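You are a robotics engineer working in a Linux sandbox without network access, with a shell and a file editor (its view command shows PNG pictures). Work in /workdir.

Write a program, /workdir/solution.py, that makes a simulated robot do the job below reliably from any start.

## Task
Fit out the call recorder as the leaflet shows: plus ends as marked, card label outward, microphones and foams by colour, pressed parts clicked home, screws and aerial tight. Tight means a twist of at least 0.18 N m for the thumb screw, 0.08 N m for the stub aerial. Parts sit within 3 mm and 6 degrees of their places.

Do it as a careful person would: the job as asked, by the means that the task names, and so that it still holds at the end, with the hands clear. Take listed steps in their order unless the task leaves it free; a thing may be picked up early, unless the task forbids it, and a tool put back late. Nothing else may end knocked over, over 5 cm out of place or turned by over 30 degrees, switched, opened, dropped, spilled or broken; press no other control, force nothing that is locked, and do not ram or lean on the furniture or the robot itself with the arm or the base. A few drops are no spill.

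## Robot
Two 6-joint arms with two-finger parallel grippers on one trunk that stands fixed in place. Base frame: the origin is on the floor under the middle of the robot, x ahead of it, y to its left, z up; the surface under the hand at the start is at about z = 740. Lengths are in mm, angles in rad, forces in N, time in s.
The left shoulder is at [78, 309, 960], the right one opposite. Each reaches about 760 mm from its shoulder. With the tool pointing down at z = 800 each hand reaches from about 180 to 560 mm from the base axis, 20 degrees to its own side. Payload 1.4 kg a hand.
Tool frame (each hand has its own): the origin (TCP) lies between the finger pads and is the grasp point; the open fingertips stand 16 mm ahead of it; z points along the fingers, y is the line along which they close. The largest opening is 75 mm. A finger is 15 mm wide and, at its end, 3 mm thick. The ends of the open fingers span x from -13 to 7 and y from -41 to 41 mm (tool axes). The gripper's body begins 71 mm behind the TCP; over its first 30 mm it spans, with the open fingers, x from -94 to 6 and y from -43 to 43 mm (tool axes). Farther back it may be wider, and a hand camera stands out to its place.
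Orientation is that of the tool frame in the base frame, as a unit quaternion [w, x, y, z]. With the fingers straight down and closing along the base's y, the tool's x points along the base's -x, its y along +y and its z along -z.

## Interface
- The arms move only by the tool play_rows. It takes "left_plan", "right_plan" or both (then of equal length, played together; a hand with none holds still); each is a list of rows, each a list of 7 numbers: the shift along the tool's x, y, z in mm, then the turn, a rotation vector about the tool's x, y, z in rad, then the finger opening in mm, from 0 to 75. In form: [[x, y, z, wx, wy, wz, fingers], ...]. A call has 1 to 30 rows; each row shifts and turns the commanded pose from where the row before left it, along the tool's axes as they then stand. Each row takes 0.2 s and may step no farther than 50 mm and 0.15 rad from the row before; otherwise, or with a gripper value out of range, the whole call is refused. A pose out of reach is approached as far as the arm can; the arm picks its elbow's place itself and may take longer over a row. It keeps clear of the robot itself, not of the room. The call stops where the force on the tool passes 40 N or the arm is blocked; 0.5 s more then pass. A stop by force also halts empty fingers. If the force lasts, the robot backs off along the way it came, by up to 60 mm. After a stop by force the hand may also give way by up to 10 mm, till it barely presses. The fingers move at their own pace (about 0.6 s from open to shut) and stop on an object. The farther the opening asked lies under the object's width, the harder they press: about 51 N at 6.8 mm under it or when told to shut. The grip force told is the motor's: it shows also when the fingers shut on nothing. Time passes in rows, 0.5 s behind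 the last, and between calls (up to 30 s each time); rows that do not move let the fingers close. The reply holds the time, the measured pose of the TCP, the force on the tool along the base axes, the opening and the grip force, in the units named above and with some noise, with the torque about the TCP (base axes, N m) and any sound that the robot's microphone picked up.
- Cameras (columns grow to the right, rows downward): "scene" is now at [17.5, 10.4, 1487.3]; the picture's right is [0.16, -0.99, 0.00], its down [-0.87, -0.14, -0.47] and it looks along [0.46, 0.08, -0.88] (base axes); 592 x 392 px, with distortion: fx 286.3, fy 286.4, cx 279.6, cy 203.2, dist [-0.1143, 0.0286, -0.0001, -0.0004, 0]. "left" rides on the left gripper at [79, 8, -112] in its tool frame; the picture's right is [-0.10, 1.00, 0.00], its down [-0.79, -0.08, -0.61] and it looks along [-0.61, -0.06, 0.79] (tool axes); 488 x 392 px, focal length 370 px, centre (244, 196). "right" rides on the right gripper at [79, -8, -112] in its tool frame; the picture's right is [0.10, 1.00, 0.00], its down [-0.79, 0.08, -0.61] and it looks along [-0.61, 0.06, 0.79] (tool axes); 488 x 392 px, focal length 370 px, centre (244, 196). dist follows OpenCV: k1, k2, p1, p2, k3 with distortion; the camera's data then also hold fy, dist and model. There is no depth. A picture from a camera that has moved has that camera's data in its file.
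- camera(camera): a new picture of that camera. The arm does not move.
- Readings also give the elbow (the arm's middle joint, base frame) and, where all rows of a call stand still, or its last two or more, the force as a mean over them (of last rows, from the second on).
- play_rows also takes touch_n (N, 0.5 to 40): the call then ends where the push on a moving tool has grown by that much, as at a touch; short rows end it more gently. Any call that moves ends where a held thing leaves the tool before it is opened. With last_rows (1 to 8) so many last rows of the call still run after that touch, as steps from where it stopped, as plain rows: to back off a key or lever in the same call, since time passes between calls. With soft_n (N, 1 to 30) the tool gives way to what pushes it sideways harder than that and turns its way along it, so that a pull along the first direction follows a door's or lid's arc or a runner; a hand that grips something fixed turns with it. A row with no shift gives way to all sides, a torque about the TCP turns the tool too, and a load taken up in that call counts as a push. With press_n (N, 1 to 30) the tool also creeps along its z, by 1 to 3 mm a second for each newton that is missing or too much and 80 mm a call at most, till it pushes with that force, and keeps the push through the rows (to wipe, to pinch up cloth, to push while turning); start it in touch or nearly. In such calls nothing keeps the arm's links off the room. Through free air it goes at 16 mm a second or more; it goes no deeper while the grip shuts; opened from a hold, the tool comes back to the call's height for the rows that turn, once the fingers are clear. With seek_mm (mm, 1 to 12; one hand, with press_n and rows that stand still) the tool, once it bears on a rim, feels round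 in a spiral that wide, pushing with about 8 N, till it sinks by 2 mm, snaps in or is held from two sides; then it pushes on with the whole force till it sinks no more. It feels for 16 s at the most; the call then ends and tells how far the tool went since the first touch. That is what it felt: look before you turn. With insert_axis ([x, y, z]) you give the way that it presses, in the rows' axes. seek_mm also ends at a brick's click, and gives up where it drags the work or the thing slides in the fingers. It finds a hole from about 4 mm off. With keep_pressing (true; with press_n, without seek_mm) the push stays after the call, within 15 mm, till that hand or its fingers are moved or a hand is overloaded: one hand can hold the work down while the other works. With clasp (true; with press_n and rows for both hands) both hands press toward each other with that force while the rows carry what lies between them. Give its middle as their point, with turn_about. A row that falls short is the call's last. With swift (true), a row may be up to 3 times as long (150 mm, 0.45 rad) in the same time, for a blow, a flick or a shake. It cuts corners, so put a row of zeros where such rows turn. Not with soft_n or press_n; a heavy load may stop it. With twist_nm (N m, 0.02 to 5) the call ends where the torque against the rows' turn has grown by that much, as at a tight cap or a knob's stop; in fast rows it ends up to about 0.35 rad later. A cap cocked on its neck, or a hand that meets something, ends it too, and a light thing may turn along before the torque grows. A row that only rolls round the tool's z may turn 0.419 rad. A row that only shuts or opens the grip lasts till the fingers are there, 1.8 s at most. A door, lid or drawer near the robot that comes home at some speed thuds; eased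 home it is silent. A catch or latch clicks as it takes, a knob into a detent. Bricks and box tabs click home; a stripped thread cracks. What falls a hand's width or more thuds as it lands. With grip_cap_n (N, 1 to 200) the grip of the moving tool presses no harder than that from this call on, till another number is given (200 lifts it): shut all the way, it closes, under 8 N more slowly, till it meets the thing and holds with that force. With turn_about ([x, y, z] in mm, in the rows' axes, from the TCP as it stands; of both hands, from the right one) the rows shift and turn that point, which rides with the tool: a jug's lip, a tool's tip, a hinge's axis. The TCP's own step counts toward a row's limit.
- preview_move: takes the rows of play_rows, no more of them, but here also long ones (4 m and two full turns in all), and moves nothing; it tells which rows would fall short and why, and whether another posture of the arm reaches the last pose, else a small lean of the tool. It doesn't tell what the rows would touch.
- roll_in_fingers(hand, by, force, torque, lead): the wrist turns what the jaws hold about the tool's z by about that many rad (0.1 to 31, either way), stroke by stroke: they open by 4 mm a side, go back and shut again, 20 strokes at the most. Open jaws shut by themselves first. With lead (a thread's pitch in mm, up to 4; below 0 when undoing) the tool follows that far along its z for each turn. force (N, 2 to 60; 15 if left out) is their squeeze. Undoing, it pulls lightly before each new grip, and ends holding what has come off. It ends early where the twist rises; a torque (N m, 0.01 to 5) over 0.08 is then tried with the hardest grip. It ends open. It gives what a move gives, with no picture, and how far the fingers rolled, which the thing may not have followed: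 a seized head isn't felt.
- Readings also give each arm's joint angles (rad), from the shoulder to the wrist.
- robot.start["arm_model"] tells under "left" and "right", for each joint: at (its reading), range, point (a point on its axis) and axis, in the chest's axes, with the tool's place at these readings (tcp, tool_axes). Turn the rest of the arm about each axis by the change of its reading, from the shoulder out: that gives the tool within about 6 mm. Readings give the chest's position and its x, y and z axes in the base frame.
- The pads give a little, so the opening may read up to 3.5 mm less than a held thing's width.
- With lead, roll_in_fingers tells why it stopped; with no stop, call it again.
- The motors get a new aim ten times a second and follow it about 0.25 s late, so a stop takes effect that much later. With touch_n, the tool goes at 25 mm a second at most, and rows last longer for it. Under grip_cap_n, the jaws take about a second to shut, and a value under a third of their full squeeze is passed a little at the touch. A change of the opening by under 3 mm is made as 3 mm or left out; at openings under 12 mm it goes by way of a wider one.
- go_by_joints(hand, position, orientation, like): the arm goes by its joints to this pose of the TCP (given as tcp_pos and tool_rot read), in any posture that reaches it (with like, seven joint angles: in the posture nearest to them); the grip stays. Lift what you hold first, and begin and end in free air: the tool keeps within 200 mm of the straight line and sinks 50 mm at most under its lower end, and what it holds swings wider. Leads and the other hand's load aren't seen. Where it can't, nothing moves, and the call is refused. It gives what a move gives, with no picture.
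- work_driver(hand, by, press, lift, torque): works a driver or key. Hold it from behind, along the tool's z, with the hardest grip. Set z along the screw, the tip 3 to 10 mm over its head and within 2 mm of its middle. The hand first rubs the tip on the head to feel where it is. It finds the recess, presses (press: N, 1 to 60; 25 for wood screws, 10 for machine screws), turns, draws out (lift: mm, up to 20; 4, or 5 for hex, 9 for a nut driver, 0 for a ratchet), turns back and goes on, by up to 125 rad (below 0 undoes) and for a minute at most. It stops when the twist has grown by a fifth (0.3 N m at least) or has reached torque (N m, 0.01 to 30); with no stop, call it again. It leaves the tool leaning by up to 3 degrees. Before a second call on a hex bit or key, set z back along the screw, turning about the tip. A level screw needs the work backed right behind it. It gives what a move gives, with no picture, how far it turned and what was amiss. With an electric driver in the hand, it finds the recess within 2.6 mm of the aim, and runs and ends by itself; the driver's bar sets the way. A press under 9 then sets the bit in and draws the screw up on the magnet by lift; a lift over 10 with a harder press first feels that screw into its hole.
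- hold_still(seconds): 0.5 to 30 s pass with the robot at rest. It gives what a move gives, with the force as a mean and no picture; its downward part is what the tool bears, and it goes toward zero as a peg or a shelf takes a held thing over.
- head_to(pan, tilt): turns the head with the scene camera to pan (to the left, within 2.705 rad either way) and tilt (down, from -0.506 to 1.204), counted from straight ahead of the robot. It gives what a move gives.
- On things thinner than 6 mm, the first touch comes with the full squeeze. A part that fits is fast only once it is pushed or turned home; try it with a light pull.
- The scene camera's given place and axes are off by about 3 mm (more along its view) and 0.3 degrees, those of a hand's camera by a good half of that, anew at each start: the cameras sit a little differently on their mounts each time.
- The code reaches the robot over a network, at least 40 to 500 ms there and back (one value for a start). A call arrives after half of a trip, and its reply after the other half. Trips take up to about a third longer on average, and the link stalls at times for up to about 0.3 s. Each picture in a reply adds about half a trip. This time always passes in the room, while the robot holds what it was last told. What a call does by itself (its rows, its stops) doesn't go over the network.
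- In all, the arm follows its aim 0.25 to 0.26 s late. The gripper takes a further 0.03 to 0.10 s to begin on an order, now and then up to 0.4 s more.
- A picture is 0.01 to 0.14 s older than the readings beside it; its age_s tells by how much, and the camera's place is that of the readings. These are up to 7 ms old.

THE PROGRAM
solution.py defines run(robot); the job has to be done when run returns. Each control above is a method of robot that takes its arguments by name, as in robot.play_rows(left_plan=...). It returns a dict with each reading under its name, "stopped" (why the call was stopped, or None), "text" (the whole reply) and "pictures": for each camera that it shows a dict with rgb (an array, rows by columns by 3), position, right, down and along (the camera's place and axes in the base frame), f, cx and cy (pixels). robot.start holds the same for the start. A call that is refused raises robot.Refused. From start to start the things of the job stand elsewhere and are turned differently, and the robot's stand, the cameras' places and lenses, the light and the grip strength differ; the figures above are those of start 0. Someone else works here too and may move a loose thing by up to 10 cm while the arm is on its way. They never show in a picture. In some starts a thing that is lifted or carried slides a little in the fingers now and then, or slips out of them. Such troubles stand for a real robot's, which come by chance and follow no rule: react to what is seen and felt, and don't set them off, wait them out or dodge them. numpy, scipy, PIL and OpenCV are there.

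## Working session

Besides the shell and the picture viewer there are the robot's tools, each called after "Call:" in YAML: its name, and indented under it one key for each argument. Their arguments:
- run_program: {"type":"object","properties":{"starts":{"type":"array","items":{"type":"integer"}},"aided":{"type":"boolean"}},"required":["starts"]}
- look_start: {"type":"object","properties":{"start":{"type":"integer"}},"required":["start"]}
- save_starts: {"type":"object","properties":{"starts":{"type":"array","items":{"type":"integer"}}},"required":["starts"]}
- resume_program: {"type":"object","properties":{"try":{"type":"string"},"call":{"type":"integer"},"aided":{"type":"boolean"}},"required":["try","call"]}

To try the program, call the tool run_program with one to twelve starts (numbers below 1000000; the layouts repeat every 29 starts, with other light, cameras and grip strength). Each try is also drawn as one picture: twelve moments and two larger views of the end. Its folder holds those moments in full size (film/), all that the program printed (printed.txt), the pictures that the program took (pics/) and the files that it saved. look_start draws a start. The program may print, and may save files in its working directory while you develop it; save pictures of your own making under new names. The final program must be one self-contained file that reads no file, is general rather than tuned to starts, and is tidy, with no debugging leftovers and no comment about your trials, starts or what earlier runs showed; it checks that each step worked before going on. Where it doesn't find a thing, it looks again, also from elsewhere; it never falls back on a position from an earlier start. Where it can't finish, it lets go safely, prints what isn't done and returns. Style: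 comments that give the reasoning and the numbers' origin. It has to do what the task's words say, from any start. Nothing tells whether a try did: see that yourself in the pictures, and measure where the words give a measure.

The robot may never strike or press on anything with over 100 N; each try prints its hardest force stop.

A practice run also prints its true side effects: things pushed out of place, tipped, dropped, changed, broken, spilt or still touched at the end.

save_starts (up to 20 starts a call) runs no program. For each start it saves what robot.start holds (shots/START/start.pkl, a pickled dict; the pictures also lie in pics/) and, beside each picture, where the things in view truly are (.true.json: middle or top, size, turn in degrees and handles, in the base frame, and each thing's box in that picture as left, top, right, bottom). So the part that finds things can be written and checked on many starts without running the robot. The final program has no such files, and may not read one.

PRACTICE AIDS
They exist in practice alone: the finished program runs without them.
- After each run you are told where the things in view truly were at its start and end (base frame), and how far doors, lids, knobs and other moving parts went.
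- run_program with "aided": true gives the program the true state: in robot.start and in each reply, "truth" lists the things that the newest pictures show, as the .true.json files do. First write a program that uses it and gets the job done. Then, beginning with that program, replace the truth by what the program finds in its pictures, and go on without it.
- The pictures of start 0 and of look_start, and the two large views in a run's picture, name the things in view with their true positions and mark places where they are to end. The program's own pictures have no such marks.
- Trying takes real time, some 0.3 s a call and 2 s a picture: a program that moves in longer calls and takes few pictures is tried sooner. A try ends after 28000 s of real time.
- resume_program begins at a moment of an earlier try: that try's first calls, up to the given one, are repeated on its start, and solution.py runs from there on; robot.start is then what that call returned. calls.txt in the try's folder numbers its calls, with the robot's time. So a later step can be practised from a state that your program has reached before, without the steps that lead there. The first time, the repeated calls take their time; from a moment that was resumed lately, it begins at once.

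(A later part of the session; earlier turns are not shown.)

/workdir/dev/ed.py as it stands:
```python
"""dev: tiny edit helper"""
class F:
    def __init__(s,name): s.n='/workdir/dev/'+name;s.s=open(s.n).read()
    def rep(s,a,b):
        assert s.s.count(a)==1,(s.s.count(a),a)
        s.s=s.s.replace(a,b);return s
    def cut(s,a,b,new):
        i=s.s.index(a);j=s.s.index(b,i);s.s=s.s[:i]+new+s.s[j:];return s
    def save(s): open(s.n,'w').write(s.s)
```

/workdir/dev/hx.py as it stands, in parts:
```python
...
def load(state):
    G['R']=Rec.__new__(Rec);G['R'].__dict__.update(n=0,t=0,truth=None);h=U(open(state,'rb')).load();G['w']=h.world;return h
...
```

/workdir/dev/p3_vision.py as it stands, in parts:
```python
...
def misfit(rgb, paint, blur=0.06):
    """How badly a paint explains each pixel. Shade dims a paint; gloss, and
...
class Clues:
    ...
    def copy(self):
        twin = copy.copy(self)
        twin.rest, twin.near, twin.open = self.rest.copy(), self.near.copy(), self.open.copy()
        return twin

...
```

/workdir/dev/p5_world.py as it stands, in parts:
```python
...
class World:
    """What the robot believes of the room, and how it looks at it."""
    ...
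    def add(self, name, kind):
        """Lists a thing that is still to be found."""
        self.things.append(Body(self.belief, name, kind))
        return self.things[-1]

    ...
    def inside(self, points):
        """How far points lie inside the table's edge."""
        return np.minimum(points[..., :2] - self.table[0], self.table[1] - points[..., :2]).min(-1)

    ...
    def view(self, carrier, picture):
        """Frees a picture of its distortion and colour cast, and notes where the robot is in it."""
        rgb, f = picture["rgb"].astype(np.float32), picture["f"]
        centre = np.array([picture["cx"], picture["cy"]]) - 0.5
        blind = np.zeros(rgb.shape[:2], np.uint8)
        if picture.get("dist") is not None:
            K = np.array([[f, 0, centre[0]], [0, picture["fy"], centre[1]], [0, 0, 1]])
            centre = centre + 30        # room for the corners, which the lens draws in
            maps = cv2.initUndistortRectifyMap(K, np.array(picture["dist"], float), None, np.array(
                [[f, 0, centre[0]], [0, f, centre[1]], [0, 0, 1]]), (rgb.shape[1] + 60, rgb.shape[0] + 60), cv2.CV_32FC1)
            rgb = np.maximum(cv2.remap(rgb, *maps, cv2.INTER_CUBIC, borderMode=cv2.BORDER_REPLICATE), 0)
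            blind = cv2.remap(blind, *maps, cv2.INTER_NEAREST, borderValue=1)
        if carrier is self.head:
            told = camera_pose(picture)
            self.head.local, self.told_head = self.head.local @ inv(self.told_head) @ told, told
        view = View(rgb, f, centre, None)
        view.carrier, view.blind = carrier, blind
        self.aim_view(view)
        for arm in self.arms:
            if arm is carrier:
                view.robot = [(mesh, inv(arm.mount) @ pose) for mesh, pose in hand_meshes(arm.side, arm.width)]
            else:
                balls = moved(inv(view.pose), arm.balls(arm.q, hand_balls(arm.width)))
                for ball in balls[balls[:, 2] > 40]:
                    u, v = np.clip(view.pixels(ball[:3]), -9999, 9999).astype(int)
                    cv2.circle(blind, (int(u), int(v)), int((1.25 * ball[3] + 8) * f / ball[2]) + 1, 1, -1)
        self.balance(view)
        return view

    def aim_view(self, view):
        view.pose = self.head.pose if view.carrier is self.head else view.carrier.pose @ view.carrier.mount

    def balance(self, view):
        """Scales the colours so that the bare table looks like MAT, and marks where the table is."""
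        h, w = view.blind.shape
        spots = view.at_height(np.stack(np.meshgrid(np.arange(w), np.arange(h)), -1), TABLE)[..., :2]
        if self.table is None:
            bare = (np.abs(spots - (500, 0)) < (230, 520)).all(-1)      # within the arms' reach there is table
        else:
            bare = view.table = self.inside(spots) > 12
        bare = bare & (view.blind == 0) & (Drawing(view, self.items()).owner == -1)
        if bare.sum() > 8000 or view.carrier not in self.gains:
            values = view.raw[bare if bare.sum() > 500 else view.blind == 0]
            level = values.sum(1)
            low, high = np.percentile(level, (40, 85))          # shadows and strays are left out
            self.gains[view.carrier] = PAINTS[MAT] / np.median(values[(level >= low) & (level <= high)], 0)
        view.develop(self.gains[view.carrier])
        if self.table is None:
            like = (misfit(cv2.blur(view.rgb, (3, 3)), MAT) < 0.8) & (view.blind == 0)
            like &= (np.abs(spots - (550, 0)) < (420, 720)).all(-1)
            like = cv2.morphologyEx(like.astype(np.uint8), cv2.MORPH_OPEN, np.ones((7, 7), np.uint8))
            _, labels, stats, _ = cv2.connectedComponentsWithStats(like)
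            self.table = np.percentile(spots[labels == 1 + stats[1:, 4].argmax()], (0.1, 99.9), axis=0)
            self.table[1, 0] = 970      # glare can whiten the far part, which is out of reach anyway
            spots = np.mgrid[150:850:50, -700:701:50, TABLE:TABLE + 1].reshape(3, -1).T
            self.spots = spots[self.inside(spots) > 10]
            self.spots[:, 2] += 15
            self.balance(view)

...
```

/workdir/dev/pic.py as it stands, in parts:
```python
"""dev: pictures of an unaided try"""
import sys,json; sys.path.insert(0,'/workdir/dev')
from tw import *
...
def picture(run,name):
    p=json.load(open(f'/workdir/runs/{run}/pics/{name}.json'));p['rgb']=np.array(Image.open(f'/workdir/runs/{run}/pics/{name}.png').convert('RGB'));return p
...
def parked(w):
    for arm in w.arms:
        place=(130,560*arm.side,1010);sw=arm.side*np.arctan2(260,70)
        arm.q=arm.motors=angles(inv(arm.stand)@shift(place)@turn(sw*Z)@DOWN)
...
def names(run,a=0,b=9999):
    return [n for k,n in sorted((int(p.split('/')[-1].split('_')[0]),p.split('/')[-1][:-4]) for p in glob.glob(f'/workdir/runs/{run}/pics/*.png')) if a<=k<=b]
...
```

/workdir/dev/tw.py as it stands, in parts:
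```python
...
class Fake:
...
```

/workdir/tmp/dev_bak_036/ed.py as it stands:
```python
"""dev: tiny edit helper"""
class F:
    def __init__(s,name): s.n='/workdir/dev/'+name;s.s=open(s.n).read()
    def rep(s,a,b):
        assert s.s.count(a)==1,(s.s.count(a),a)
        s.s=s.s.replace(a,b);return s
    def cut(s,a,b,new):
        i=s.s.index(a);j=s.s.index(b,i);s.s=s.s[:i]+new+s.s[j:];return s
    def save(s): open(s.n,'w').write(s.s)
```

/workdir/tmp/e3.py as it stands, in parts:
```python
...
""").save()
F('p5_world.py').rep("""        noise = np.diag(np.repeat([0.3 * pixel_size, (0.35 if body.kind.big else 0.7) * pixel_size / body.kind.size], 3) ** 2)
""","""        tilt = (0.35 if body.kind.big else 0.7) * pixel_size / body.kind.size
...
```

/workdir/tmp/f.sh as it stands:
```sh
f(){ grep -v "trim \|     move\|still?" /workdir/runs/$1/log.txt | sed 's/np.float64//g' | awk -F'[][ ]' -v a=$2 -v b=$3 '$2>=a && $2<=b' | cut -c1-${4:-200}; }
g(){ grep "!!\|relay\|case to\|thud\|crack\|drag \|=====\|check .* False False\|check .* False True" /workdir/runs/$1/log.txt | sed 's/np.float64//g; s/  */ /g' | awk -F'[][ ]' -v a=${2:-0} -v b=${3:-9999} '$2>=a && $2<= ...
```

```bash
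cd /workdir && . tmp/f.sh; f 038_start1010 49 340 230 | grep -v "look\|bear" | head -90
```

```text
[49 120] errs case:[ 0.2 -0.6  1.7] lid:[1.3 1.  0.5] block:[ 0.5 -1.5 -4. ] red foam:[-0.3 -1.3 -0. ] yellow foam:[-0.3 -1.2 -0.2] red microphone:[ 1.3 -1.5 -0. ] yellow microphone:[ 1.1 -1.   0.1] cell 1:[ 0.3 -0.6  0. ] cell 2:
[49 120] case: staying 1.02 best [(3.0), (3.0), (3.1)]
[49 120] errs case:[ 0.2 -0.6  1.7] lid:[1.3 1.  0.5] block:[ 0.5 -1.5 -4. ] red foam:[-0.3 -1.3 -0. ] yellow foam:[-0.3 -1.2 -0.2] red microphone:[ 1.3 -1.5 -0. ] yellow microphone:[ 1.1 -1.   0.1] cell 1:[ 0.3 -0.6  0. ] cell 2:
[49 120] advance cell
[49 120] advance cell
[49 120] advance cell
[49 120] advance cell
[49 120] advance card
[49 120] advance drier
[49 120] advance lid
[49 120] advance thumb screw
[49 120] advance thumb screw
[49 120] advance aerial
[49 120] advance yellow microphone
[49 120] ===== yellow microphone yellow microphone right 6.3 [ 0.34 -0.34 -0.88] [522.0, -409.0, 750.0] yaw 71.0 tilt 94
[59 140] at grip 14 [-0.6  -0.73 -1.24  0.    0.    0.  ]
[60 142] shut 14.2 53.7
[61 144] lifted [ 3.59 -2.2   3.32  0.01  0.01 -0.  ]
[63 146] in hand [-0.82 -0.06  0.06 -0.   -0.01 -0.  ] yellow microphone:[-0.3 -1.9  1.2]
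[63 146] advance yellow microphone
[70 160] in hand [-0.72  0.1  -0.35  0.   -0.02  0.  ] case:[ 0.1 -0.3  2.1] yellow microphone:[-0.1 -0.6  1.7]
[77 170] hop [-0.18  0.49] -> [ 1.76 -2.71 10.53] [0.4, 0.3, 1.8] [1.18 1.26]
[84 180] hop [ 0.49 -0.62] -> [ 2.05 -3.17 10.09] [-0.3, -2.7, 4.5] [1.18 1.26]
[88 186] hop [-1.07 -1.07] -> [ 1.9  -4.16 10.56] [0.3, -3.3, 3.7] [1.18 1.26]
[94 194] hop [0.98 1.36] -> [ 4.21 -3.24 11.26] [1.4, -1.1, 1.0] [1.18 1.26]
[100 203] hop [-2.11  1.7 ] -> [ 2.34 -2.27  9.52] [0.1, -1.3, 3.4] [1.18 1.26]
[106 211] hop [ 1.86 -1.66] -> [ 2.84 -4.12 10.77] [0.4, -1.5, 2.9] [1.18 1.26]
[113 221] hop [-1.43 -2.83] -> [ 1.89 -5.81 10.76] [-0.3, -2.2, 3.9] [1.18 1.26]
[122 234] hop [0.6  3.13] -> [ 3.64 -1.86 11.01] [0.7, -0.9, 2.6] [1.18 1.26]
[127 241] hop [3.59 0.89] -> [ 7.48 -2.94 11.26] [-0.2, -0.4, 3.1] [1.18 1.26]
[139 258] hop [-2.45 -1.69] -> [ 0.94 -4.03  9.71] [-0.8, -1.5, 2.4] [1.18 1.26]
[147 269] hop [ 1.22 -4.51] -> [ 3.89 -7.63 11.51] [-0.2, -0.6, 2.6] [1.18 1.26]
[153 278] hop [4.18 4.22] -> [ 6.65  0.57 11.33] [-0.5, 0.6, 3.0] [1.18 1.26]
[154 279] !! Trying again: the yellow microphone did not find its way in
[157 284] advance yellow microphone
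[164 295] in hand [-0.32  0.14 -0.31  0.   -0.02  0.  ] case:[-0.  -0.7  1.1] yellow microphone:[-0.1 -0.1  0.7]
[173 308] hop [-0.41  0.1 ] -> [ 3.5  -3.21 11.1 ] [0.4, 0.9, 2.6] [1.15 1.22]
[178 315] hop [0.95 0.69] -> [ 3.32 -1.53 10.62] [0.6, 0.4, 3.1] [1.15 1.22]
[184 324] hop [-0.43 -1.81] -> [ 1.66 -3.82 10.58] [0.2, -3.4, 4.1] [1.15 1.22]
[189 331] hop [-1.04  1.29] -> [ 1.42 -1.15  8.81] [0.8, 0.4, 1.3] [1.15 1.22]
[200 346] hop [ 1.54 -0.49] -> [ 3.56 -1.82 12.  ] [-0.7, 0.7, 0.5] [1.15 1.22]
[207 356] hop [-2.1  -1.08] -> [ 1.26 -2.84  9.66] [-0.9, 0.8, 2.4] [1.15 1.22]
[212 363] hop [1.72 2.9 ] -> [ 3.82  1.8  11.24] [0.3, 1.1, 2.3] [1.15 1.22]
[219 373] hop [ 1.11 -3.11] -> [ 1.82 -3.21 11.54] [-0.3, 1.0, 1.0] [1.15 1.22]
[225 382] hop [4.24 0.88] -> [ 6.22 -0.9  11.39] [0.3, -0.1, 2.8] [1.15 1.22]
[235 396] hop [-1.77  2.78] -> [ 0.43  1.42 10.56] [-0.6, 0.4, 0.7] [1.15 1.22]
[241 405] hop [-2.85 -4.29] -> [ 0.94 -8.29 11.44] [-0.6, -0.2, 1.7] [1.15 1.22]
[253 422] hop [-3.74  0.2 ] -> [-0.32 -2.43  9.15] [0.5, 0.6, 2.0] [1.15 1.22]
[254 424] !! Trying again: the yellow microphone did not find its way in
[257 429] advance yellow microphone
[264 437] in hand [-0.08  0.1  -0.32  0.   -0.03 -0.  ] case:[-0.1 -0.8  0.8] yellow microphone:[ 0.1 -0.6  0.7]
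[269 445] hop [-0.32 -0.14] -> [ 1.88 -1.9   9.92] [-0.5, 0.7, 1.2] [1.12 1.2 ]
[276 455] hop [0.55 0.93] -> [ 3.13 -2.09 10.48] [1.7, -0.2, 2.1] [1.12 1.2 ]
[282 463] hop [-0.05 -1.54] -> [ 1.76 -3.74 10.95] [0.1, -1.4, 3.0] [1.12 1.2 ]
[290 474] hop [-2.19  0.94] -> [ 1.92 -1.52  9.56] [-0.1, -0.5, 2.5] [1.12 1.2 ]
[296 483] hop [1.69 0.47] -> [ 2.88 -2.03 10.53] [-0.1, 1.1, 2.1] [1.12 1.2 ]
[302 492] hop [-1.76 -2.11] -> [ 1.01 -3.86 10.75] [0.4, -1.0, 3.9] [1.12 1.2 ]
[310 503] hop [0.59 3.24] -> [ 2.8   0.95 10.71] [0.3, 0.8, 1.8] [1.12 1.2 ]
[318 514] hop [ 2.55 -2.33] -> [ 5.57 -5.58 11.27] [1.0, -0.7, 2.9] [1.12 1.2 ]
[325 524] hop [3.89 3.38] -> [ 6.45 -1.08 11.22] [0.1, -0.8, 2.5] [1.12 1.2 ]
[331 533] hop [-2.12  2.9 ] -> [ 1.1  -1.59  7.09] [-0.7, -0.9, 1.6] [1.12 1.2 ]
[332 535] glided [-0.3   0.36  0.49] [-1.1, 1.1, 3.4]
[338 543] check yellow microphone False False 0 True [0.62 0.95 0.01] [265.0, -233.0, 802.0] yaw -84.0 tilt 0 [350.0, -173.0, 764.0] yaw 180.0 tilt 0
[338 543] advance yellow microphone
```

```bash
cd /workdir && . tmp/f.sh; f 038_start1011 0 126 230 | head -60; f 038_start1011 170 290 200 | grep "hop\|in hand\|glided"
```

```text
[6 10] ink [np.float32(25.386448), np.float32(38.00779)]
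[6 10] survey ov/0006.jpg
[9 20] inspect right [ 433.21 -178.99  764.  ] doubt: ['block', 'leaflet', 'red foam', 'yellow foam', 'red microphone', 'yellow microphone', 'cell 1', 'cell 2', 'cell 3', 'cell 4', 'aerial', 'screw 1', 'card'] ov/0009.jpg
[12 26] inspect right [ 456.13 -461.32  755.  ] doubt: ['leaflet', 'red microphone', 'cell 1', 'cell 2', 'cell 3', 'cell 4', 'aerial', 'card'] ov/0012.jpg
[15 31] inspect right [ 683.55 -370.2   750.  ] doubt: ['leaflet', 'cell 1', 'cell 2', 'cell 3', 'cell 4', 'aerial', 'card'] ov/0015.jpg
[20 47] inspect left [681.46  84.58 753.  ] doubt: ['leaflet', 'aerial', 'card'] ov/0020.jpg
[23 56] lost aerial
[23 56] inspect left [777.32 530.39 750.5 ] doubt: ['leaflet', 'aerial', 'card'] ov/0023.jpg
[26 61] inspect left [448.84 177.41 764.61] doubt: ['leaflet', 'aerial'] ov/0026.jpg
[29 68] survey ov/0029.jpg
[31 69] survey ov/0031.jpg
[36 77] inspect left [800. 400. 755.] doubt: ['leaflet', 'aerial'] ov/0036.jpg
[39 81] inspect left [600. 400. 755.] doubt: ['leaflet', 'aerial'] ov/0039.jpg
[42 84] inspect left [750. 300. 755.] doubt: ['leaflet', 'aerial'] ov/0042.jpg
[45 88] lost aerial
[45 88] inspect left [582.3  182.01 750.5 ] doubt: ['leaflet', 'aerial'] ov/0045.jpg
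[45 88] lost aerial
[48 92] inspect left [650. 100. 755.] doubt: ['leaflet', 'aerial'] ov/0048.jpg
[51 96] inspect left [650.   0. 755.] doubt: ['leaflet', 'aerial'] ov/0051.jpg
[54 100] lost aerial
[54 100] inspect left [582.04 120.2  747.5 ] doubt: ['leaflet', 'aerial'] ov/0054.jpg
[59 118] inspect right [600.   0. 755.] doubt: ['leaflet', 'aerial'] ov/0059.jpg
[62 122] inspect right [500. -50. 755.] doubt: ['leaflet', 'aerial'] ov/0062.jpg
[67 127] inspect right [700. -50. 755.] doubt: ['leaflet', 'aerial'] ov/0067.jpg
[73 148] inspect left [585.38 205.02 747.5 ] doubt: ['leaflet', 'aerial'] ov/0073.jpg
[73 148] lost aerial
[76 152] inspect left [450. 300. 755.] doubt: ['leaflet', 'aerial'] ov/0076.jpg
[79 155] inspect left [500. 400. 755.] doubt: ['leaflet', 'aerial'] ov/0079.jpg
[83 166] lost aerial
[83 166] inspect left [638.31 227.7  750.5 ] doubt: ['leaflet', 'aerial'] ov/0083.jpg
[87 178] inspect right [750. -50. 755.] doubt: ['leaflet', 'aerial'] ov/0087.jpg
[91 190] inspect left [300. 200. 755.] doubt: ['leaflet', 'aerial'] ov/0091.jpg
[96 206] inspect right [ 600. -150.  755.] doubt: ['leaflet', 'aerial'] ov/0096.jpg
[101 223] inspect left [706.73 -25.87 750.5 ] doubt: ['leaflet'] ov/0101.jpg
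[101 223] case: staying 15.41 best [(2.5), (2.6), (2.7)]
[101 223] case to [ 310. -175.] -1.57 right 45 [ 0. -0. -1.] []
[108 240] look right [('case', (0.71), (0.63))] ov/0108.jpg
[111 243] look right [('case', (0.68), (0.55))] ov/0111.jpg
[113 246] at grip 14 [ 0.19 -0.33 -1.33  0.   -0.    0.  ]
[114 248] shut 44.9 55.6
[115 250] lifted [ 3.59  0.46  6.22 -0.01  0.02  0.  ]
[118 256] look right [('case', (0.62), (0.47))] ov/0118.jpg
[120 260] down [ 3.5   7.67 -0.48 -0.03  0.01  0.  ] [0.2, -2.3, -3.1]
[126 267] look right [('case', (0.68), (0.66))] ov/0126.jpg
[126 267] errs case:[-0.3 -0.6  0.8] lid:[1.9 0.1 0.5] block:[ 1.7  0.2 -4. ] red foam:[ 1.7 -0.3 -0. ] yellow foam:[ 1.7 -0.9 -0.1] red microphone:[ 2.5 -0.3 -0.1] yellow microphone:[2.  0.7 0.1] cell 1:[2.1 1.  0.2] cell 2:[2.1 
[126 267] case: staying 0.32 best [(2.5), (2.6), (2.7)]
[126 267] errs case:[-0.3 -0.6  0.8] lid:[1.9 0.1 0.5] block:[ 1.7  0.2 -4. ] red foam:[ 1.7 -0.3 -0. ] yellow foam:[ 1.7 -0.9 -0.1] red microphone:[ 2.5 -0.3 -0.1] yellow microphone:[2.  0.7 0.1] cell 1:[2.1 1.  0.2] cell 2:[2.1 
[126 267] advance cell
[126 267] advance cell
[126 267] advance cell
[126 267] advance cell
[126 267] advance card
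[126 267] advance drier
[126 267] advance lid
[126 267] advance thumb screw
[126 267] advance thumb screw
[126 267] advance aerial
[126 267] advance yellow microphone
[126 267] relay yellow microphone right 11.8 [297.    57.   752.25] [ 0.71  0.71 -0.07]
[176 356] in hand [-2.44  0.23 -0.39  0.    0.04 -0.  ] case:[-0.1 -0.3  0.6] yellow microphone:[ 0.1 -0.5  0.3]
[187 370] hop [-0.6   0.02] -> [-0.87 -0.48  7.96] [-0.1, 1.3, 0.6] [1.24 1.77]
[197 383] hop [1.29 0.58] -> [0.81 0.42 9.4 ] [-1.9, 3.9, 2.8] [1.24 1.77]
[204 392] hop [-2.22 -1.29] -> [-0.91 -0.49  8.86] [-0.8, -0.3, 1.2] [1.24 1.77]
[210 400] hop [2.63 1.3 ] -> [ 2.4   1.26 10.44] [-3.1, 6.1, 4.8] [1.24 1.77]
[218 410] hop [ 0.64 -0.98] -> [ 0.57 -0.71  9.14] [-0.9, 1.7, 1.9] [1.24 1.77]
[225 419] hop [-1.3   1.66] -> [-1.6   1.45  9.73] [-1.2, 0.9, 2.7] [1.24 1.77]
[231 426] hop [-3.78 -1.06] -> [-0.81 -0.43  9.11] [-1.4, 1.4, 0.8] [1.24 1.77]
[239 437] hop [2.33 2.3 ] -> [ 2.19  2.29 10.94] [-2.3, 4.0, 4.7] [1.24 1.77]
[246 446] hop [-0.84 -2.66] -> [ 0.02 -1.76  9.61] [-0.5, 2.2, 1.6] [1.24 1.77]
[252 454] hop [ 4.22 -0.19] -> [ 6.23  0.93 11.31] [0.1, 2.4, 3.2] [1.24 1.77]
[258 462] hop [ 1.96 -2.27] -> [ 1.22 -1.79  9.06] [-1.0, 1.3, 2.6] [1.24 1.77]
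[263 469] hop [-0.14  2.66] -> [-0.32  2.34  9.72] [-2.7, 3.0, 2.2] [1.24 1.77]
[274 481] in hand [-3.07  0.22 -0.35  0.    0.04 -0.  ] case:[-0.1  0.   0.8] yellow microphone:[-0.  -0.8  1.1]
[283 492] hop [1.1  0.26] -> [-0.26 -0.33  5.11] [-0.2, 0.3, 0.8] [1.11 1.37]
[284 494] glided [-0.02 -1.04  1.39] [0.0, 2.4, 2.2]
```

```bash
cd /workdir && sed -n 222,446p dev/p4_arm.py
```

```text
    def __init__(self, robot, belief, name):
        self.robot, self.belief, self.name = robot, belief, name
        self.side = 1 if name == "left" else -1
        self.stand = shift(60, 300 * self.side, 960)
        # The errors' means and scatter were measured. The wrist errs most, by some degrees;
        # but with the arm straight ahead the fingertips lie within some mm of their reading.
        self.error, self.q = np.zeros(18), angles(shift(300, 0, -80) @ DOWN)
        belief.add(self, np.r_[0.012, 0.01, 0.012, 0.06, 0.04, 0.05, 16, 5, 4, 0.004, 0.008, 0.003, STRAY])
        self.correct(0.015 * (np.eye(18)[1] - np.eye(18)[10]))
        A = self.motion(self.pose[:3, 3])[:3]
        S = A @ belief.cov @ A.T
        belief.update(A, S, np.zeros(3), np.linalg.inv(np.linalg.inv(S) + np.eye(3) / 2.5 ** 2))
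        self.mount, self.astray = MOUNT[name], slice(self.slot.stop - 6, self.slot.stop)
        self.drag, self.bias = DRAG.copy(), np.zeros(6)     # each joint's lag is learnt: bias +- drag
        self.heard = ""
        self.load, self.load_at = np.zeros(3), np.zeros(3)      # the force it is to exert, and where on the tool
        self.take(robot.start)
        self.grip = min(self.width, 75)
        self.start_anew()

    def start_anew(self):
        """Takes the commanded joint angles, and the pose that the rows add up to, from the readings."""
        self.aim, self.sent = self.motors.copy(), chain(self.motors)[-1]

    def correct(self, x):
        self.error = self.error + x
        self.foot, self.stray = self.stand @ nudge(self.error[6:12]), nudge(self.error[12:])

    def motion(self, point):
        frames, A = self.frames(self.q), np.zeros((6, len(self.belief.cov)))
        A[:, self.slot] = np.hstack([jacobian(frames, point), lever(self.foot, self.foot[:3, 3], point),
                                     lever(frames[-1], frames[-1][:3, 3], point)])
        return A

    def take(self, reply):
        s, a = self.side, np.radians(np.degrees(reply[self.name + "_joint angles"]).round(1))
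        self.weigh(np.array([-s * a[0], a[1], a[3] - HALF, a[4] - HALF, s * (a[5] - HALF), s * a[6]]),
                   read_pose(reply, self.name))
        self.width = reply[self.name + "_grip_width"]
        self.reply = reply

    def weigh(self, q, read):
        """The angles come in steps of 0.1 degrees (0.6 mrad of error), the tool's
        place to 0.1 mm and its turn to 0.8 mrad; all are weighed together."""
        frames = [self.stand @ F for F in chain(q)]
        T = frames[-1]
        J, noise = jacobian(frames, T[:3, 3]), np.diag((np.repeat([0.1, 8e-4], 3) / 6e-4) ** 2)
        self.motors = q + J.T @ np.linalg.solve(J @ J.T + noise, np.r_[(read - T)[:3, 3], rotvec(read @ inv(T))])
        q = np.clip(self.q, self.motors - PLAY, self.motors + PLAY)
        # The stray error and the bias belong to a posture, so they fade as the arm moves on.
        keep = np.exp(-norm(q - self.q) / 0.7)
        self.belief.cov[self.astray] *= keep
        self.belief.cov[:, self.astray] *= keep
        self.belief.loosen(self.astray, STRAY * np.sqrt(1 - keep ** 2))
        self.correct(np.r_[np.zeros(12), (keep - 1) * self.error[12:]])
        self.q, self.bias = q, self.bias * keep

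    def frames(self, q):
        frames = [self.foot @ F for F in chain(q + self.error[:6])]
        return frames[:6] + [frames[6] @ self.stray]

    @property
    def pose(self):
        return self.frames(self.q)[-1]

    @property
    def told(self):
        """The tool's pose as the robot itself reckons it."""
        return self.stand @ chain(self.motors)[-1]

    def solve(self, T, margin=0.07):
        """The readings that put the tool at T, if it can go there."""
        q = angles(inv(self.foot) @ T @ inv(self.stray))
        if q is None or slack(q) < margin or slack(q - self.error[:6]) < margin:
            return None
        return q - self.error[:6]

    def balls(self, q, hand, told=False):
        """The arm as balls, given those that ride on the tool: where it truly is, or where the readings tell."""
        frames = [self.stand @ F for F in chain(q)] if told else self.frames(q)
        shoulder, elbow, wrist, bend = (frames[k][:3, 3] for k in (1, 2, 3, 4))
        along = np.linspace(0.2, 1, 5)[:, None]
        links = np.vstack([shoulder + (elbow - shoulder) * along, elbow + (wrist - elbow) * along,
                           bend + 40 * frames[3][:3, 0]])
        return np.vstack([moved(frames[-1], hand), np.c_[links, np.full(len(links), 46)]])

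    def play(self, aims, **options):
        """Sends commanded joint angles as rows, cut to the rows' limits."""
        rows, last = [], self.aim
        for aim in aims:
            # A command beyond the joints' ends would be cut short, and the count of rows lost.
            aim = np.clip(aim, np.maximum(LOW + 0.01, [-9, -9, 0.1 - BEND, -9, -9, -9]), HIGH - 0.01)
            n = int(np.abs(aim - last).max() / 0.14) + 1
            while True:
                poses = [chain(last + (aim - last) * k / n)[-1] for k in range(1, n + 1)]
                if all(norm(s[:3]) < 48 and norm(s[3:]) < 0.145 for s in map(gap, [self.sent] + poses, poses)):
                    break
                n += 1
            for T in poses:
                # The robot rounds each row. What is lost so goes into the next one, lest it add up.
                row = np.rint(gap(self.sent, T) / ROW_GRAIN) * ROW_GRAIN
                rows.append([*map(float, row), float(self.grip)])
                self.sent = self.sent @ nudge(row)
            last = aim
        self.aim = last.copy()
        for k in range(0, len(rows), 30):
            self.take(self.robot.play_rows(**{self.name + "_plan": rows[k:k + 30]}, **options))
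            self.heard += self.reply["text"]
            if self.reply["stopped"]:
                self.start_anew()       # as the robot does after a stop
                return False
            if "out of reach" in self.reply["text"]:
                self.resync()
                self.reply["stopped"] = "a row fell short"
                return False
        return True

    def resync(self):
        """Rows are relative, so where the command isn't known it is set anew."""
        T = self.told
        quaternion = np.roll(Rotation.from_matrix(T[:3, :3]).as_quat(), 1)
        try:
            reply = self.robot.go_by_joints(hand=self.name, position=T[:3, 3].tolist(), orientation=quaternion.tolist(),
                                            like=self.reply[self.name + "_joint angles"])
        except self.robot.Refused:
            return      # too near to the trunk or the other arm; the next time will do
        self.start_anew()
        self.take(reply)

    def sag(self, q):
        """What the command must lead by, friction aside, for the joints to bear the load."""
        frames = self.frames(q)
        return self.bias + self.load @ jacobian(frames, apply(frames[-1], self.load_at))[:3] / STIFF

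    def follow(self, path, rest=2, **options):
        """Goes along joint angles, leading each joint by its friction."""
        aims, last, full = [], self.q, self.drag + PLAY
        lead = np.clip(self.aim - self.q - self.sag(self.q), -full, full)
        for q in path:
            lead = np.where(np.abs(q - last) > 1e-3, np.sign(q - last) * full, lead)
            aims.append(q + lead + self.sag(q))
            last = q
        return self.play(aims + aims[-1:] * rest, **options)

    def step(self, joints, moves, rows=1):
        """Moves these joints alone. The others are eased toward the middle of their friction, which holds them."""
        sag, shares = self.sag(self.q), np.minimum(np.arange(1, rows + 3) / rows, 1)[:, None]
        lead = np.clip(self.aim - self.motors - sag, -0.4 * self.drag, 0.4 * self.drag)
        aims = np.tile(self.motors + sag + lead, (rows + 2, 1))
        aims[:, joints] = (self.q + sag)[joints] + shares * moves + np.sign(moves) * (self.drag + PLAY)[joints]
        return self.play(aims)

    def trim(self, tip, goal, within, tries=8, drift=(0, 0)):
        """Brings the tool's point `tip` to where it is at the pose `goal`, within so much sideways
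        (of a line that drifts by `drift` for each mm down), in height, in tilt and in yaw. The joints
        stick and slip, so each try moves only those that will do and that scatter least.
        Returns the last miss, in units of `within`."""
        scale = np.eye(6)
        scale[:2, 2] = drift
        scale /= np.array(within)[[0, 0, 1, 2, 2, 3], None]

        def size(e):
            return max(norm(e[:2]), abs(e[2]), norm(e[3:5]), abs(e[5]))

        stuck = 0
        for k in range(tries + 1):
            frames = self.frames(self.q)
            point = apply(frames[-1], tip)
            miss = scale @ np.r_[apply(goal, tip) - point, rotvec(goal @ inv(frames[-1]))]
            log("   trim", miss / np.diag(scale) * (1, 1, 1, 1e3, 1e3, 1e3), self.bias * 1e3)  # DEV
            if size(miss) < 1 or k == tries:
                break
            J, options = scale @ jacobian(frames, point), []
            for joints in JOINT_SETS:
                moves = np.linalg.lstsq(J[:, joints], miss, rcond=None)[0]
                rest = size(miss - J[:, joints] @ moves)
                cost = 30 * max(rest - 0.8, 0) + rest + norm(J[:, joints] * SCATTER[joints]) + 5 * norm(moves)
                options.append((cost, joints, moves))
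            _, joints, moves = min(options, key=lambda o: o[0])
            log("     move", joints + 1, moves * 1e3)  # DEV
            before, ways = self.motors, np.sign(moves)
            if np.abs(moves).max() > 0.15 or stuck > 2 or not self.step(joints, moves):
                break
            # A hand that stays far off, try after try, rests on something.
            stuck = stuck + 1 if norm(self.motors - before) < 0.15 * norm(moves) and norm(moves) > 0.012 else 0
            late = (self.aim - self.motors - self.sag(self.q))[joints] - ways * self.drag[joints]
            late = np.clip(late + 4e-3 * ways * (np.abs(self.motors - before)[joints] < 1e-3), -0.01, 0.01)
            self.bias[joints] = np.clip(self.bias[joints] + 0.35 * late, -0.035, 0.035)      # more than that is a touch
            self.drag[joints] = np.clip(self.drag[joints] + 0.12 * ways * late, 0.6 * DRAG[joints], 1.5 * DRAG[joints])
        return size(miss)

    def arc(self, tip):
        """Where the point `tip` goes, and the shoulder's turn, for each mm that the shoulder alone lowers it."""
        frames = self.frames(self.q)
        way = jacobian(frames, apply(frames[-1], tip))[:3, 1]
        return way / -way[2], 1 / -way[2]

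    def dip(self, tip, depth):
        """Lowers the hand, 5 mm a row, by the shoulder alone, which keeps the other joints where they were trimmed."""
        return self.step([1], np.array([depth * self.arc(tip)[1]]), 1 + int(max(depth, 0) / 5))

    def unload(self):
        """Draws the shoulder up by less than its friction: the hand stays, but presses with some 1.5 N only."""
        return self.play([self.motors + self.sag(self.q) - self.drag * [0, 0.6, 0, 0, 0, 0]] * 3)

    def bear(self, tip, q, forces):
        """Stays at the angles q and pushes down at `tip` with each force in turn. Every joint
        gets just the lead that its share of the force needs, so nothing is shoved sideways."""
        frames = self.frames(q)
        share = -jacobian(frames, apply(frames[-1], tip))[2] / STIFF
        return self.play([q + self.sag(q) + share * f + np.clip(share * f, -DRAG, DRAG) * [0, 1, 1, 0, 0, 0]
                          for f in forces])

    def line(self, T, step=15.0):
        """Joint angles along the straight way to T; None if it leaves the reach."""
        start = self.pose
        way = gap(start, T)
        n = int(max(norm(way[:3]) / step, norm(way[3:]) / min(step / 70, 0.08))) + 1
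        path = [self.solve(start @ nudge(way * k / n), 0.02) for k in range(1, n + 1)]
        return None if any(q is None for q in path) else path

    def set_grip(self, opening, **options):
        self.grip = opening
        return self.play([self.aim], **options)
```

```bash
cd /workdir && awk -F'[][ ]' '$2>=70 && $2<=100' runs/038_start1010/log.txt | grep -v "still?" | cut -c1-210 | head -40
```

```text
[70 160] look right [('case', np.float64(0.69), np.float64(0.72)), ('yellow microphone', np.float64(0.7), np.float64(0.75))] ov/0070.jpg
[70 160] in hand [-0.72  0.1  -0.35  0.   -0.02  0.  ] case:[ 0.1 -0.3  2.1] yellow microphone:[-0.1 -0.6  1.7]
[70 160]    trim [  9.79  -5.18   0.6    3.19 -14.47  -9.76] [ 0.    0.    0.   -0.12 -0.04  0.  ]
[70 160]      move [1 4 5 6] [-17.06 -39.34  32.28 -34.98]
[71 162]    trim [ 0.66  0.41  1.5   0.67 -4.19 30.34] [-1.42  0.    0.    0.44  3.47  0.33]
[71 162]      move [2 4 5 6] [-7.29 -4.73  7.52 -9.96]
[72 163]    trim [-1.78  2.19  1.2   7.55  1.38 38.42] [-1.38  0.94  0.    2.84  5.63  1.76]
[72 163]      move [1 2 4 6] [ 5.95 -5.17  5.52 -3.17]
[73 164]    trim [-0.3   0.68  0.44  5.   -1.38 36.35] [-0.18 -0.34  0.    2.99  5.58 -0.71]
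[73 164]      move [1] [3.35]
[74 166]    trim [-0.18  0.49  0.4   4.79 -1.75 35.73] [ 2.17 -0.34  0.    2.99  5.57 -0.71]
[77 170] hop [-0.18  0.49] -> [ 1.76 -2.71 10.53] [0.4, 0.3, 1.8] [1.18 1.26]
[78 171]    trim [  1.06  -1.36  -1.53 -10.44  -1.15  44.01] [ 1.78 -0.28  0.    2.46  4.59 -0.59]
[78 171]      move [4 5] [-3.43 -6.09]
[79 173]    trim [ 0.81 -0.92 -1.03 -9.16 -2.72 42.76] [ 1.78 -0.28  0.   -0.12  3.25 -0.58]
[79 173]      move [1] [-5.03]
[80 174]    trim [ 0.36  1.22 -0.76 -6.95 -3.86 49.89] [ 3.09 -0.28  0.   -0.12  3.21 -0.58]
[80 174]      move [1 4] [ 8.89 -4.2 ]
[81 176]    trim [ 0.48  0.28 -0.62 -7.01 -4.03 44.83] [ 4.41 -0.28  0.   -2.93  3.18 -0.57]
[84 180] hop [ 0.49 -0.62] -> [ 2.05 -3.17 10.09] [-0.3, -2.7, 4.5] [1.18 1.26]
[85 181]    trim [  0.13   0.13  -0.07 -18.78  -4.89  49.74] [ 3.65 -0.23  0.   -2.42  2.63 -0.47]
[88 186] hop [-1.07 -1.07] -> [ 1.9  -4.16 10.56] [0.3, -3.3, 3.7] [1.18 1.26]
[89 187]    trim [ -1.92  -4.03  -0.68 -26.05  -2.38  51.97] [ 3.06 -0.19  0.   -2.03  2.2  -0.4 ]
[89 187]      move [1 2 4 5 6] [-11.11 -18.13  17.85 -30.91  18.87]
[90 188]    trim [-1.63  0.66  0.77  6.21  2.68 36.08] [1.36 0.79 0.   1.23 2.8  2.22]
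[90 188]      move [1 4 6] [-2.68  7.78  3.75]
[91 190]    trim [ 0.08 -0.15  0.29  3.74  0.88 34.64] [0.98 0.78 0.   1.5  2.76 1.32]
[94 194] hop [0.98 1.36] -> [ 4.21 -3.24 11.26] [1.4, -1.1, 1.0] [1.18 1.26]
[95 196]    trim [  4.44  -3.99  -0.32 -20.69  -5.87  45.49] [0.82 0.65 0.   1.25 2.3  1.1 ]
[95 196]      move [1 2 4 6] [ -5.62 -12.11 -17.39 -17.22]
[96 197]    trim [-2.3   1.28  1.72 -7.81  5.37 56.49] [ 0.15 -2.01  0.    4.69  2.19  1.36]
[96 197]      move [2 4] [-7.75  9.17]
[97 198]    trim [-0.31 -0.09 -0.1  -8.94  2.99 57.07] [ 0.14 -2.    0.    4.29  2.15  1.33]
[100 203] hop [-2.11  1.7 ] -> [ 2.34 -2.27  9.52] [0.1, -1.3, 3.4] [1.18 1.26]
```

```bash
cd /workdir && python - <<'E'
import cv2,numpy as np
d='runs/038_start1011/ov/'
a=cv2.imread(d+'0006.jpg');print(a.shape)
a=a[230:700,330:1150]
b=cv2.resize(cv2.imread(d+'0009.jpg'),None,fx=.6,fy=.6,interpolation=cv2.INTER_AREA);c=cv2.resize(cv2.imread(d+'0012.jpg'),None,fx=.6,fy=.6,interpolation=cv2.INTER_AREA);e=cv2.resize(cv2.imread(d+'0101.jpg'),None,fx=.6,fy=.6,interpolation=cv2.INTER_AREA)
top=np.hstack([a[:b.shape[0]],b]);bot=np.hstack([c,e]);bot=np.pad(bot,((0,0),(0,top.shape[1]-bot.shape[1]),(0,0)))
cv2.imwrite('tmp/a.png',np.vstack([top,bot]))
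E
```

```text
(904, 1304, 3)
```

View /workdir/tmp/a.png

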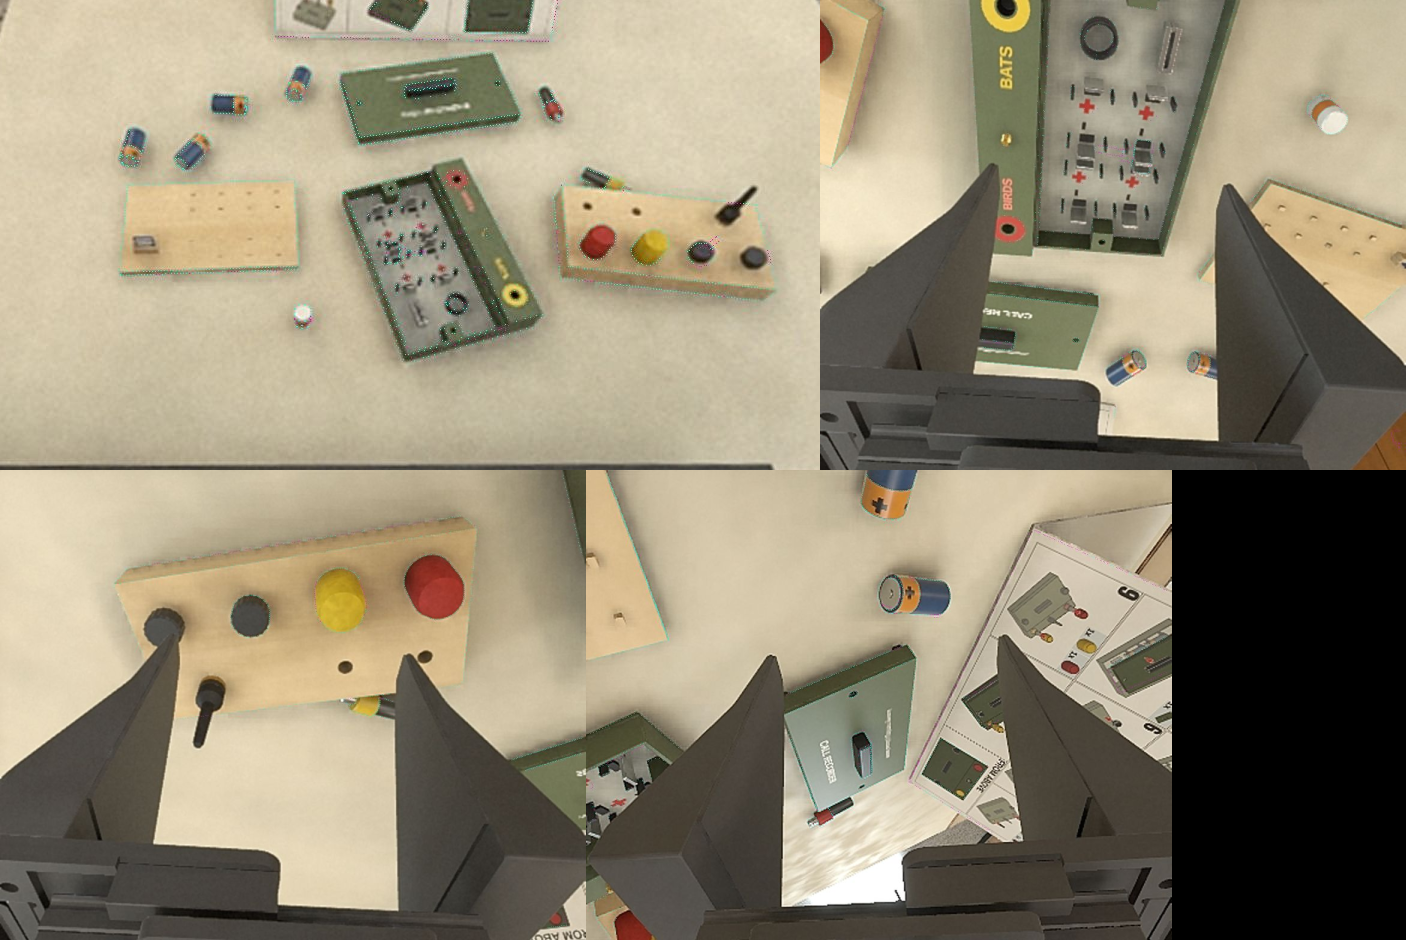

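```bash
cd /workdir && cat > tmp/t22.py <<'E'
import sys; sys.path.insert(0,'/workdir/dev')
from pic import *
np.set_printoptions(precision=0,suppress=True)
out=[]
for run in sorted(glob.glob('runs/036_start*'))+sorted(glob.glob('runs/035_start*')):
    run=run.split('/')[-1]
    n=[x for x in names(run,1,14) if 'scene' in x]
    if not n: continue
    st=pickle.load(open('/workdir/shots/1011/start.pkl','rb'));st['pictures']={c:picture(run,'000_'+c) for c in('scene','left','right')}
    w=World(Fake(st));parked(w)
    v=w.view(w.head,picture(run,n[0]))
    print(run,w.table.ravel())
    im=np.clip(v.rgb,0,255).astype(np.uint8).copy()
    c,_=cv2.findContours(v.table.astype(np.uint8),cv2.RETR_LIST,cv2.CHAIN_APPROX_NONE);cv2.drawContours(im,c,-1,(255,0,0),1)
    cv2.putText(im,run,(40,50),0,.6,(0,255,255));out.append(cv2.resize(im[30:-60,60:-60],None,fx=.62,fy=.62,interpolation=cv2.INTER_AREA))
out=out[:16]
while len(out)%4: out.append(out[0]*0)
cv2.imwrite('tmp/a.png',np.vstack([np.hstack(out[k:k+4]) for k in range(0,len(out),4)])[:,:,::-1])
E
python tmp/t22.py
```

```text
036_start1001 [ 192. -600.  970.  691.]
036_start1002 [ 193. -638.  970.  660.]
036_start1003 [ 190. -719.  970.  439.]
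036_start1004 [ 192. -549.  970.  719.]
036_start1005 [ 189. -596.  970.  703.]
036_start1006 [ 189. -536.  970.  719.]
036_start1007 [ 194. -713.  970.  599.]
036_start1008 [ 192. -719.  970.  497.]
036_start1009 [ 194. -689.  970.  602.]
036_start1010 [ 192. -719.  970.  504.]
036_start1011 [ 192. -574.  970.  450.]
036_start1012 [ 189. -689.  970.  608.]
035_start115 [ 187. -556.  970.  719.]
035_start60 [ 186. -719.  970.  499.]
035_start89 [ 198. -719.  970.  495.]
035_start92 [ 232. -596.  970.  711.]
```

View /workdir/tmp/a.png

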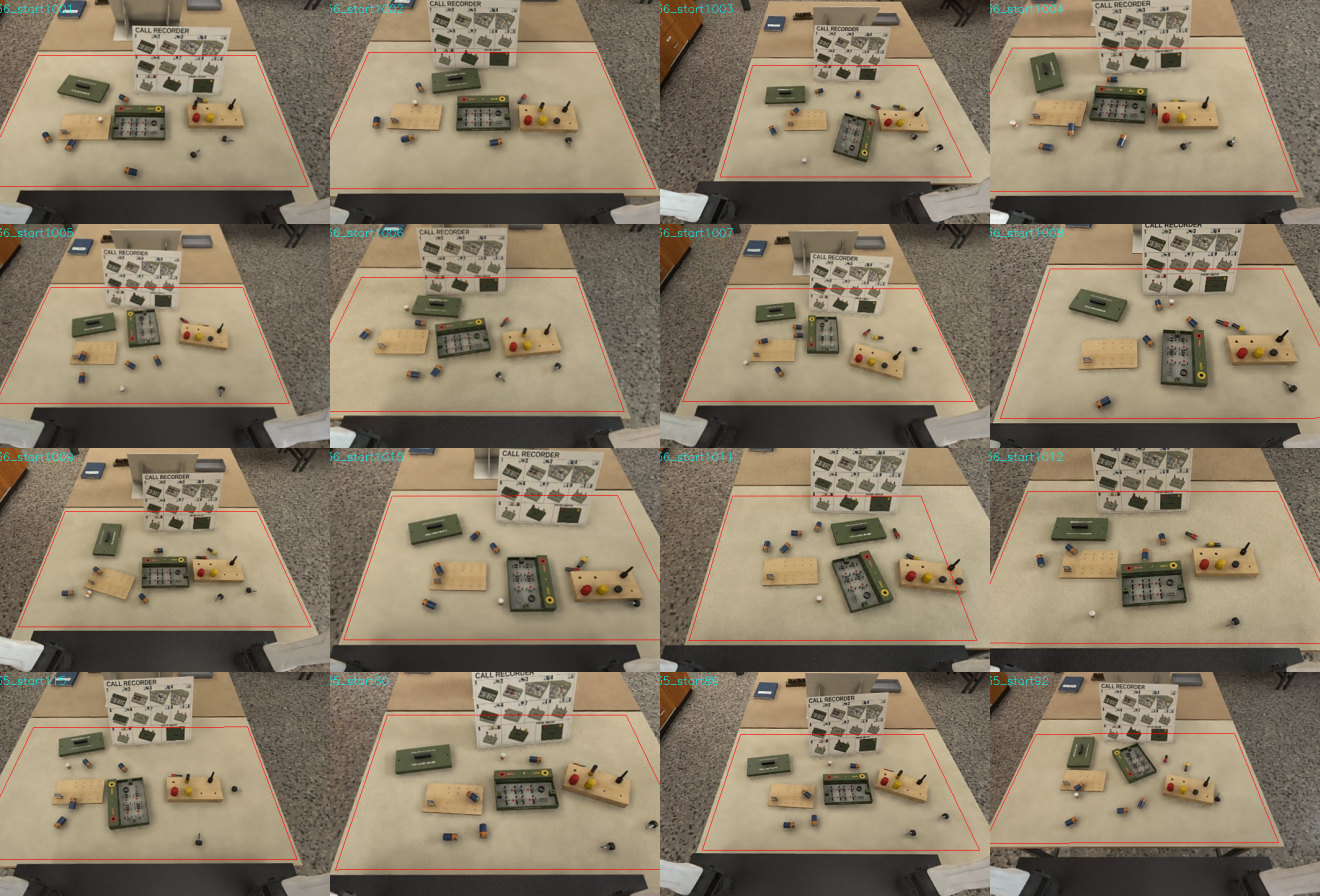

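```bash
cd /workdir && python - <<'E'
import sys; sys.path.insert(0,'dev')
from ed import F
F('p5_world.py').cut('''        if self.table is None:
            like = (misfit''','''            self.balance(view)

    # ----------------------------------------------------------- measuring''','''        if self.table is None:
            self.find_table(view, spots)
''').rep('''            self.balance(view)

    # ----------------------------------------------------------- measuring''','''            self.balance(view)

    def find_table(self, view, spots):
        """The table is the largest patch that is as bright as MAT, or brighter from glare; the floor is darker."""
        smooth = cv2.blur(view.rgb, (3, 3))
        like = ((misfit(smooth, MAT) < 0.8) | (smooth > 0.9 * PAINTS[MAT]).all(-1)) & (view.blind == 0)
        like &= (np.abs(spots - (550, 0)) < (420, 850)).all(-1)         # what lies beyond is out of reach
        like = cv2.morphologyEx(like.astype(np.uint8), cv2.MORPH_OPEN, np.ones((7, 7), np.uint8))
        _, labels, stats, _ = cv2.connectedComponentsWithStats(like)
        self.table = np.percentile(spots[labels == 1 + stats[1:, 4].argmax()], (0.1, 99.9), axis=0)
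        spots = np.mgrid[150:850:50, -750:751:50, TABLE:TABLE + 1].reshape(3, -1).T
        self.spots = spots[self.inside(spots) > 10] + 15 * Z

    # ----------------------------------------------------------- measuring''').save()
E
sed -n '/def balance/,/- measuring/p' dev/p5_world.py
cat > tmp/t22.py <<'E'
import sys; sys.path.insert(0,'/workdir/dev')
from pic import *
np.set_printoptions(precision=0,suppress=True)
out=[];seen=set()
st=pickle.load(open('/workdir/shots/1011/start.pkl','rb'))
World.measure_mount=lambda *a:None
for run in sorted(glob.glob('runs/0*_start*'))[::-1]:
    run=run.split('/')[-1];s=int(run.split('start')[1])
    try: n=[x for x in names(run,1,14) if 'scene' in x]
    except Exception: continue
    if not n or s in seen or int(run[:3])<12: continue
    seen.add(s)
    st['pictures']={c:picture(run,'000_'+c) for c in('scene','left','right')}
    w=World(Fake(st));parked(w)
    v=w.view(w.head,picture(run,n[0]))
    out.append((s%29,s,w.table.ravel()))
import itertools
for k,g in itertools.groupby(sorted(out,key=lambda o:o[:2]),lambda o:o[0]):
    print(k,' '.join(f"{s}:({t[0]:.0f},{t[2]:.0f}|{t[1]:.0f},{t[3]:.0f} w{t[3]-t[1]:.0f})" for _,s,t in g))
E
python tmp/t22.py
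```

```text
    def balance(self, view):
        """Scales the colours so that the bare table looks like MAT, and marks where the table is."""
        h, w = view.blind.shape
        spots = view.at_height(np.stack(np.meshgrid(np.arange(w), np.arange(h)), -1), TABLE)[..., :2]
        if self.table is None:
            bare = (np.abs(spots - (500, 0)) < (230, 520)).all(-1)      # within the arms' reach there is table
        else:
            bare = view.table = self.inside(spots) > 12
        bare = bare & (view.blind == 0) & (Drawing(view, self.items()).owner == -1)
        if bare.sum() > 8000 or view.carrier not in self.gains:
            values = view.raw[bare if bare.sum() > 500 else view.blind == 0]
            level = values.sum(1)
            low, high = np.percentile(level, (40, 85))          # shadows and strays are left out
            self.gains[view.carrier] = PAINTS[MAT] / np.median(values[(level >= low) & (level <= high)], 0)
        view.develop(self.gains[view.carrier])
        if self.table is None:
            self.find_table(view, spots)
            self.balance(view)

    def find_table(self, view, spots):
        """The table is the largest patch that is as bright as MAT, or brighter from glare; the floor is darker."""
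        smooth = cv2.blur(view.rgb, (3, 3))
        like = ((misfit(smooth, MAT) < 0.8) | (smooth > 0.9 * PAINTS[MAT]).all(-1)) & (view.blind == 0)
        like &= (np.abs(spots - (550, 0)) < (420, 850)).all(-1)         # what lies beyond is out of reach
        like = cv2.morphologyEx(like.astype(np.uint8), cv2.MORPH_OPEN, np.ones((7, 7), np.uint8))
        _, labels, stats, _ = cv2.connectedComponentsWithStats(like)
        self.table = np.percentile(spots[labels == 1 + stats[1:, 4].argmax()], (0.1, 99.9), axis=0)
        spots = np.mgrid[150:850:50, -750:751:50, TABLE:TABLE + 1].reshape(3, -1).T
        self.spots = spots[self.inside(spots) > 10] + 15 * Z

    # ----------------------------------------------------------- measuring
0 87:(191,967|-649,657 w1305)
1 30:(198,968|-658,646 w1304) 59:(189,969|-650,652 w1302)
2 60:(186,969|-795,503 w1298) 89:(198,966|-809,507 w1316)
3 90:(191,965|-654,642 w1296)
5 34:(224,970|-596,695 w1292) 63:(227,964|-608,681 w1289) 92:(232,969|-603,711 w1314)
6 64:(190,969|-445,848 w1293)
7 36:(190,969|-546,748 w1294) 94:(193,966|-552,750 w1302)
8 66:(186,969|-551,750 w1301)
9 38:(193,968|-546,753 w1299) 96:(190,970|-547,745 w1291)
10 68:(194,970|-549,743 w1292) 97:(193,967|-548,752 w1300)
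11 69:(190,968|-699,592 w1290)
12 70:(198,970|-799,505 w1304)
13 71:(197,969|-747,553 w1299)
14 43:(197,966|-751,554 w1305)
15 1001:(194,970|-603,694 w1297)
16 45:(192,968|-653,638 w1290) 103:(191,970|-656,658 w1315) 1002:(193,969|-638,669 w1306)
17 46:(197,968|-841,451 w1291) 104:(196,969|-849,450 w1299) 1003:(190,969|-846,450 w1296)
18 76:(195,967|-549,756 w1304) 1004:(192,970|-550,750 w1300)
19 77:(190,966|-605,696 w1300) 1005:(189,967|-597,705 w1302)
20 78:(189,966|-547,763 w1311) 107:(188,969|-538,754 w1293) 1006:(189,969|-538,758 w1296)
21 79:(195,969|-705,597 w1301) 1007:(194,969|-713,599 w1312)
22 80:(191,966|-795,499 w1294) 1008:(192,966|-788,506 w1294)
23 110:(196,966|-706,598 w1304) 1009:(194,966|-698,603 w1302)
24 82:(190,970|-793,499 w1292) 1010:(192,968|-807,505 w1312)
25 112:(194,966|-846,454 w1299) 1011:(192,968|-847,450 w1297)
26 55:(195,966|-691,609 w1300) 1012:(189,969|-690,608 w1298)
28 86:(188,966|-549,746 w1294) 115:(187,969|-556,754 w1310)
```

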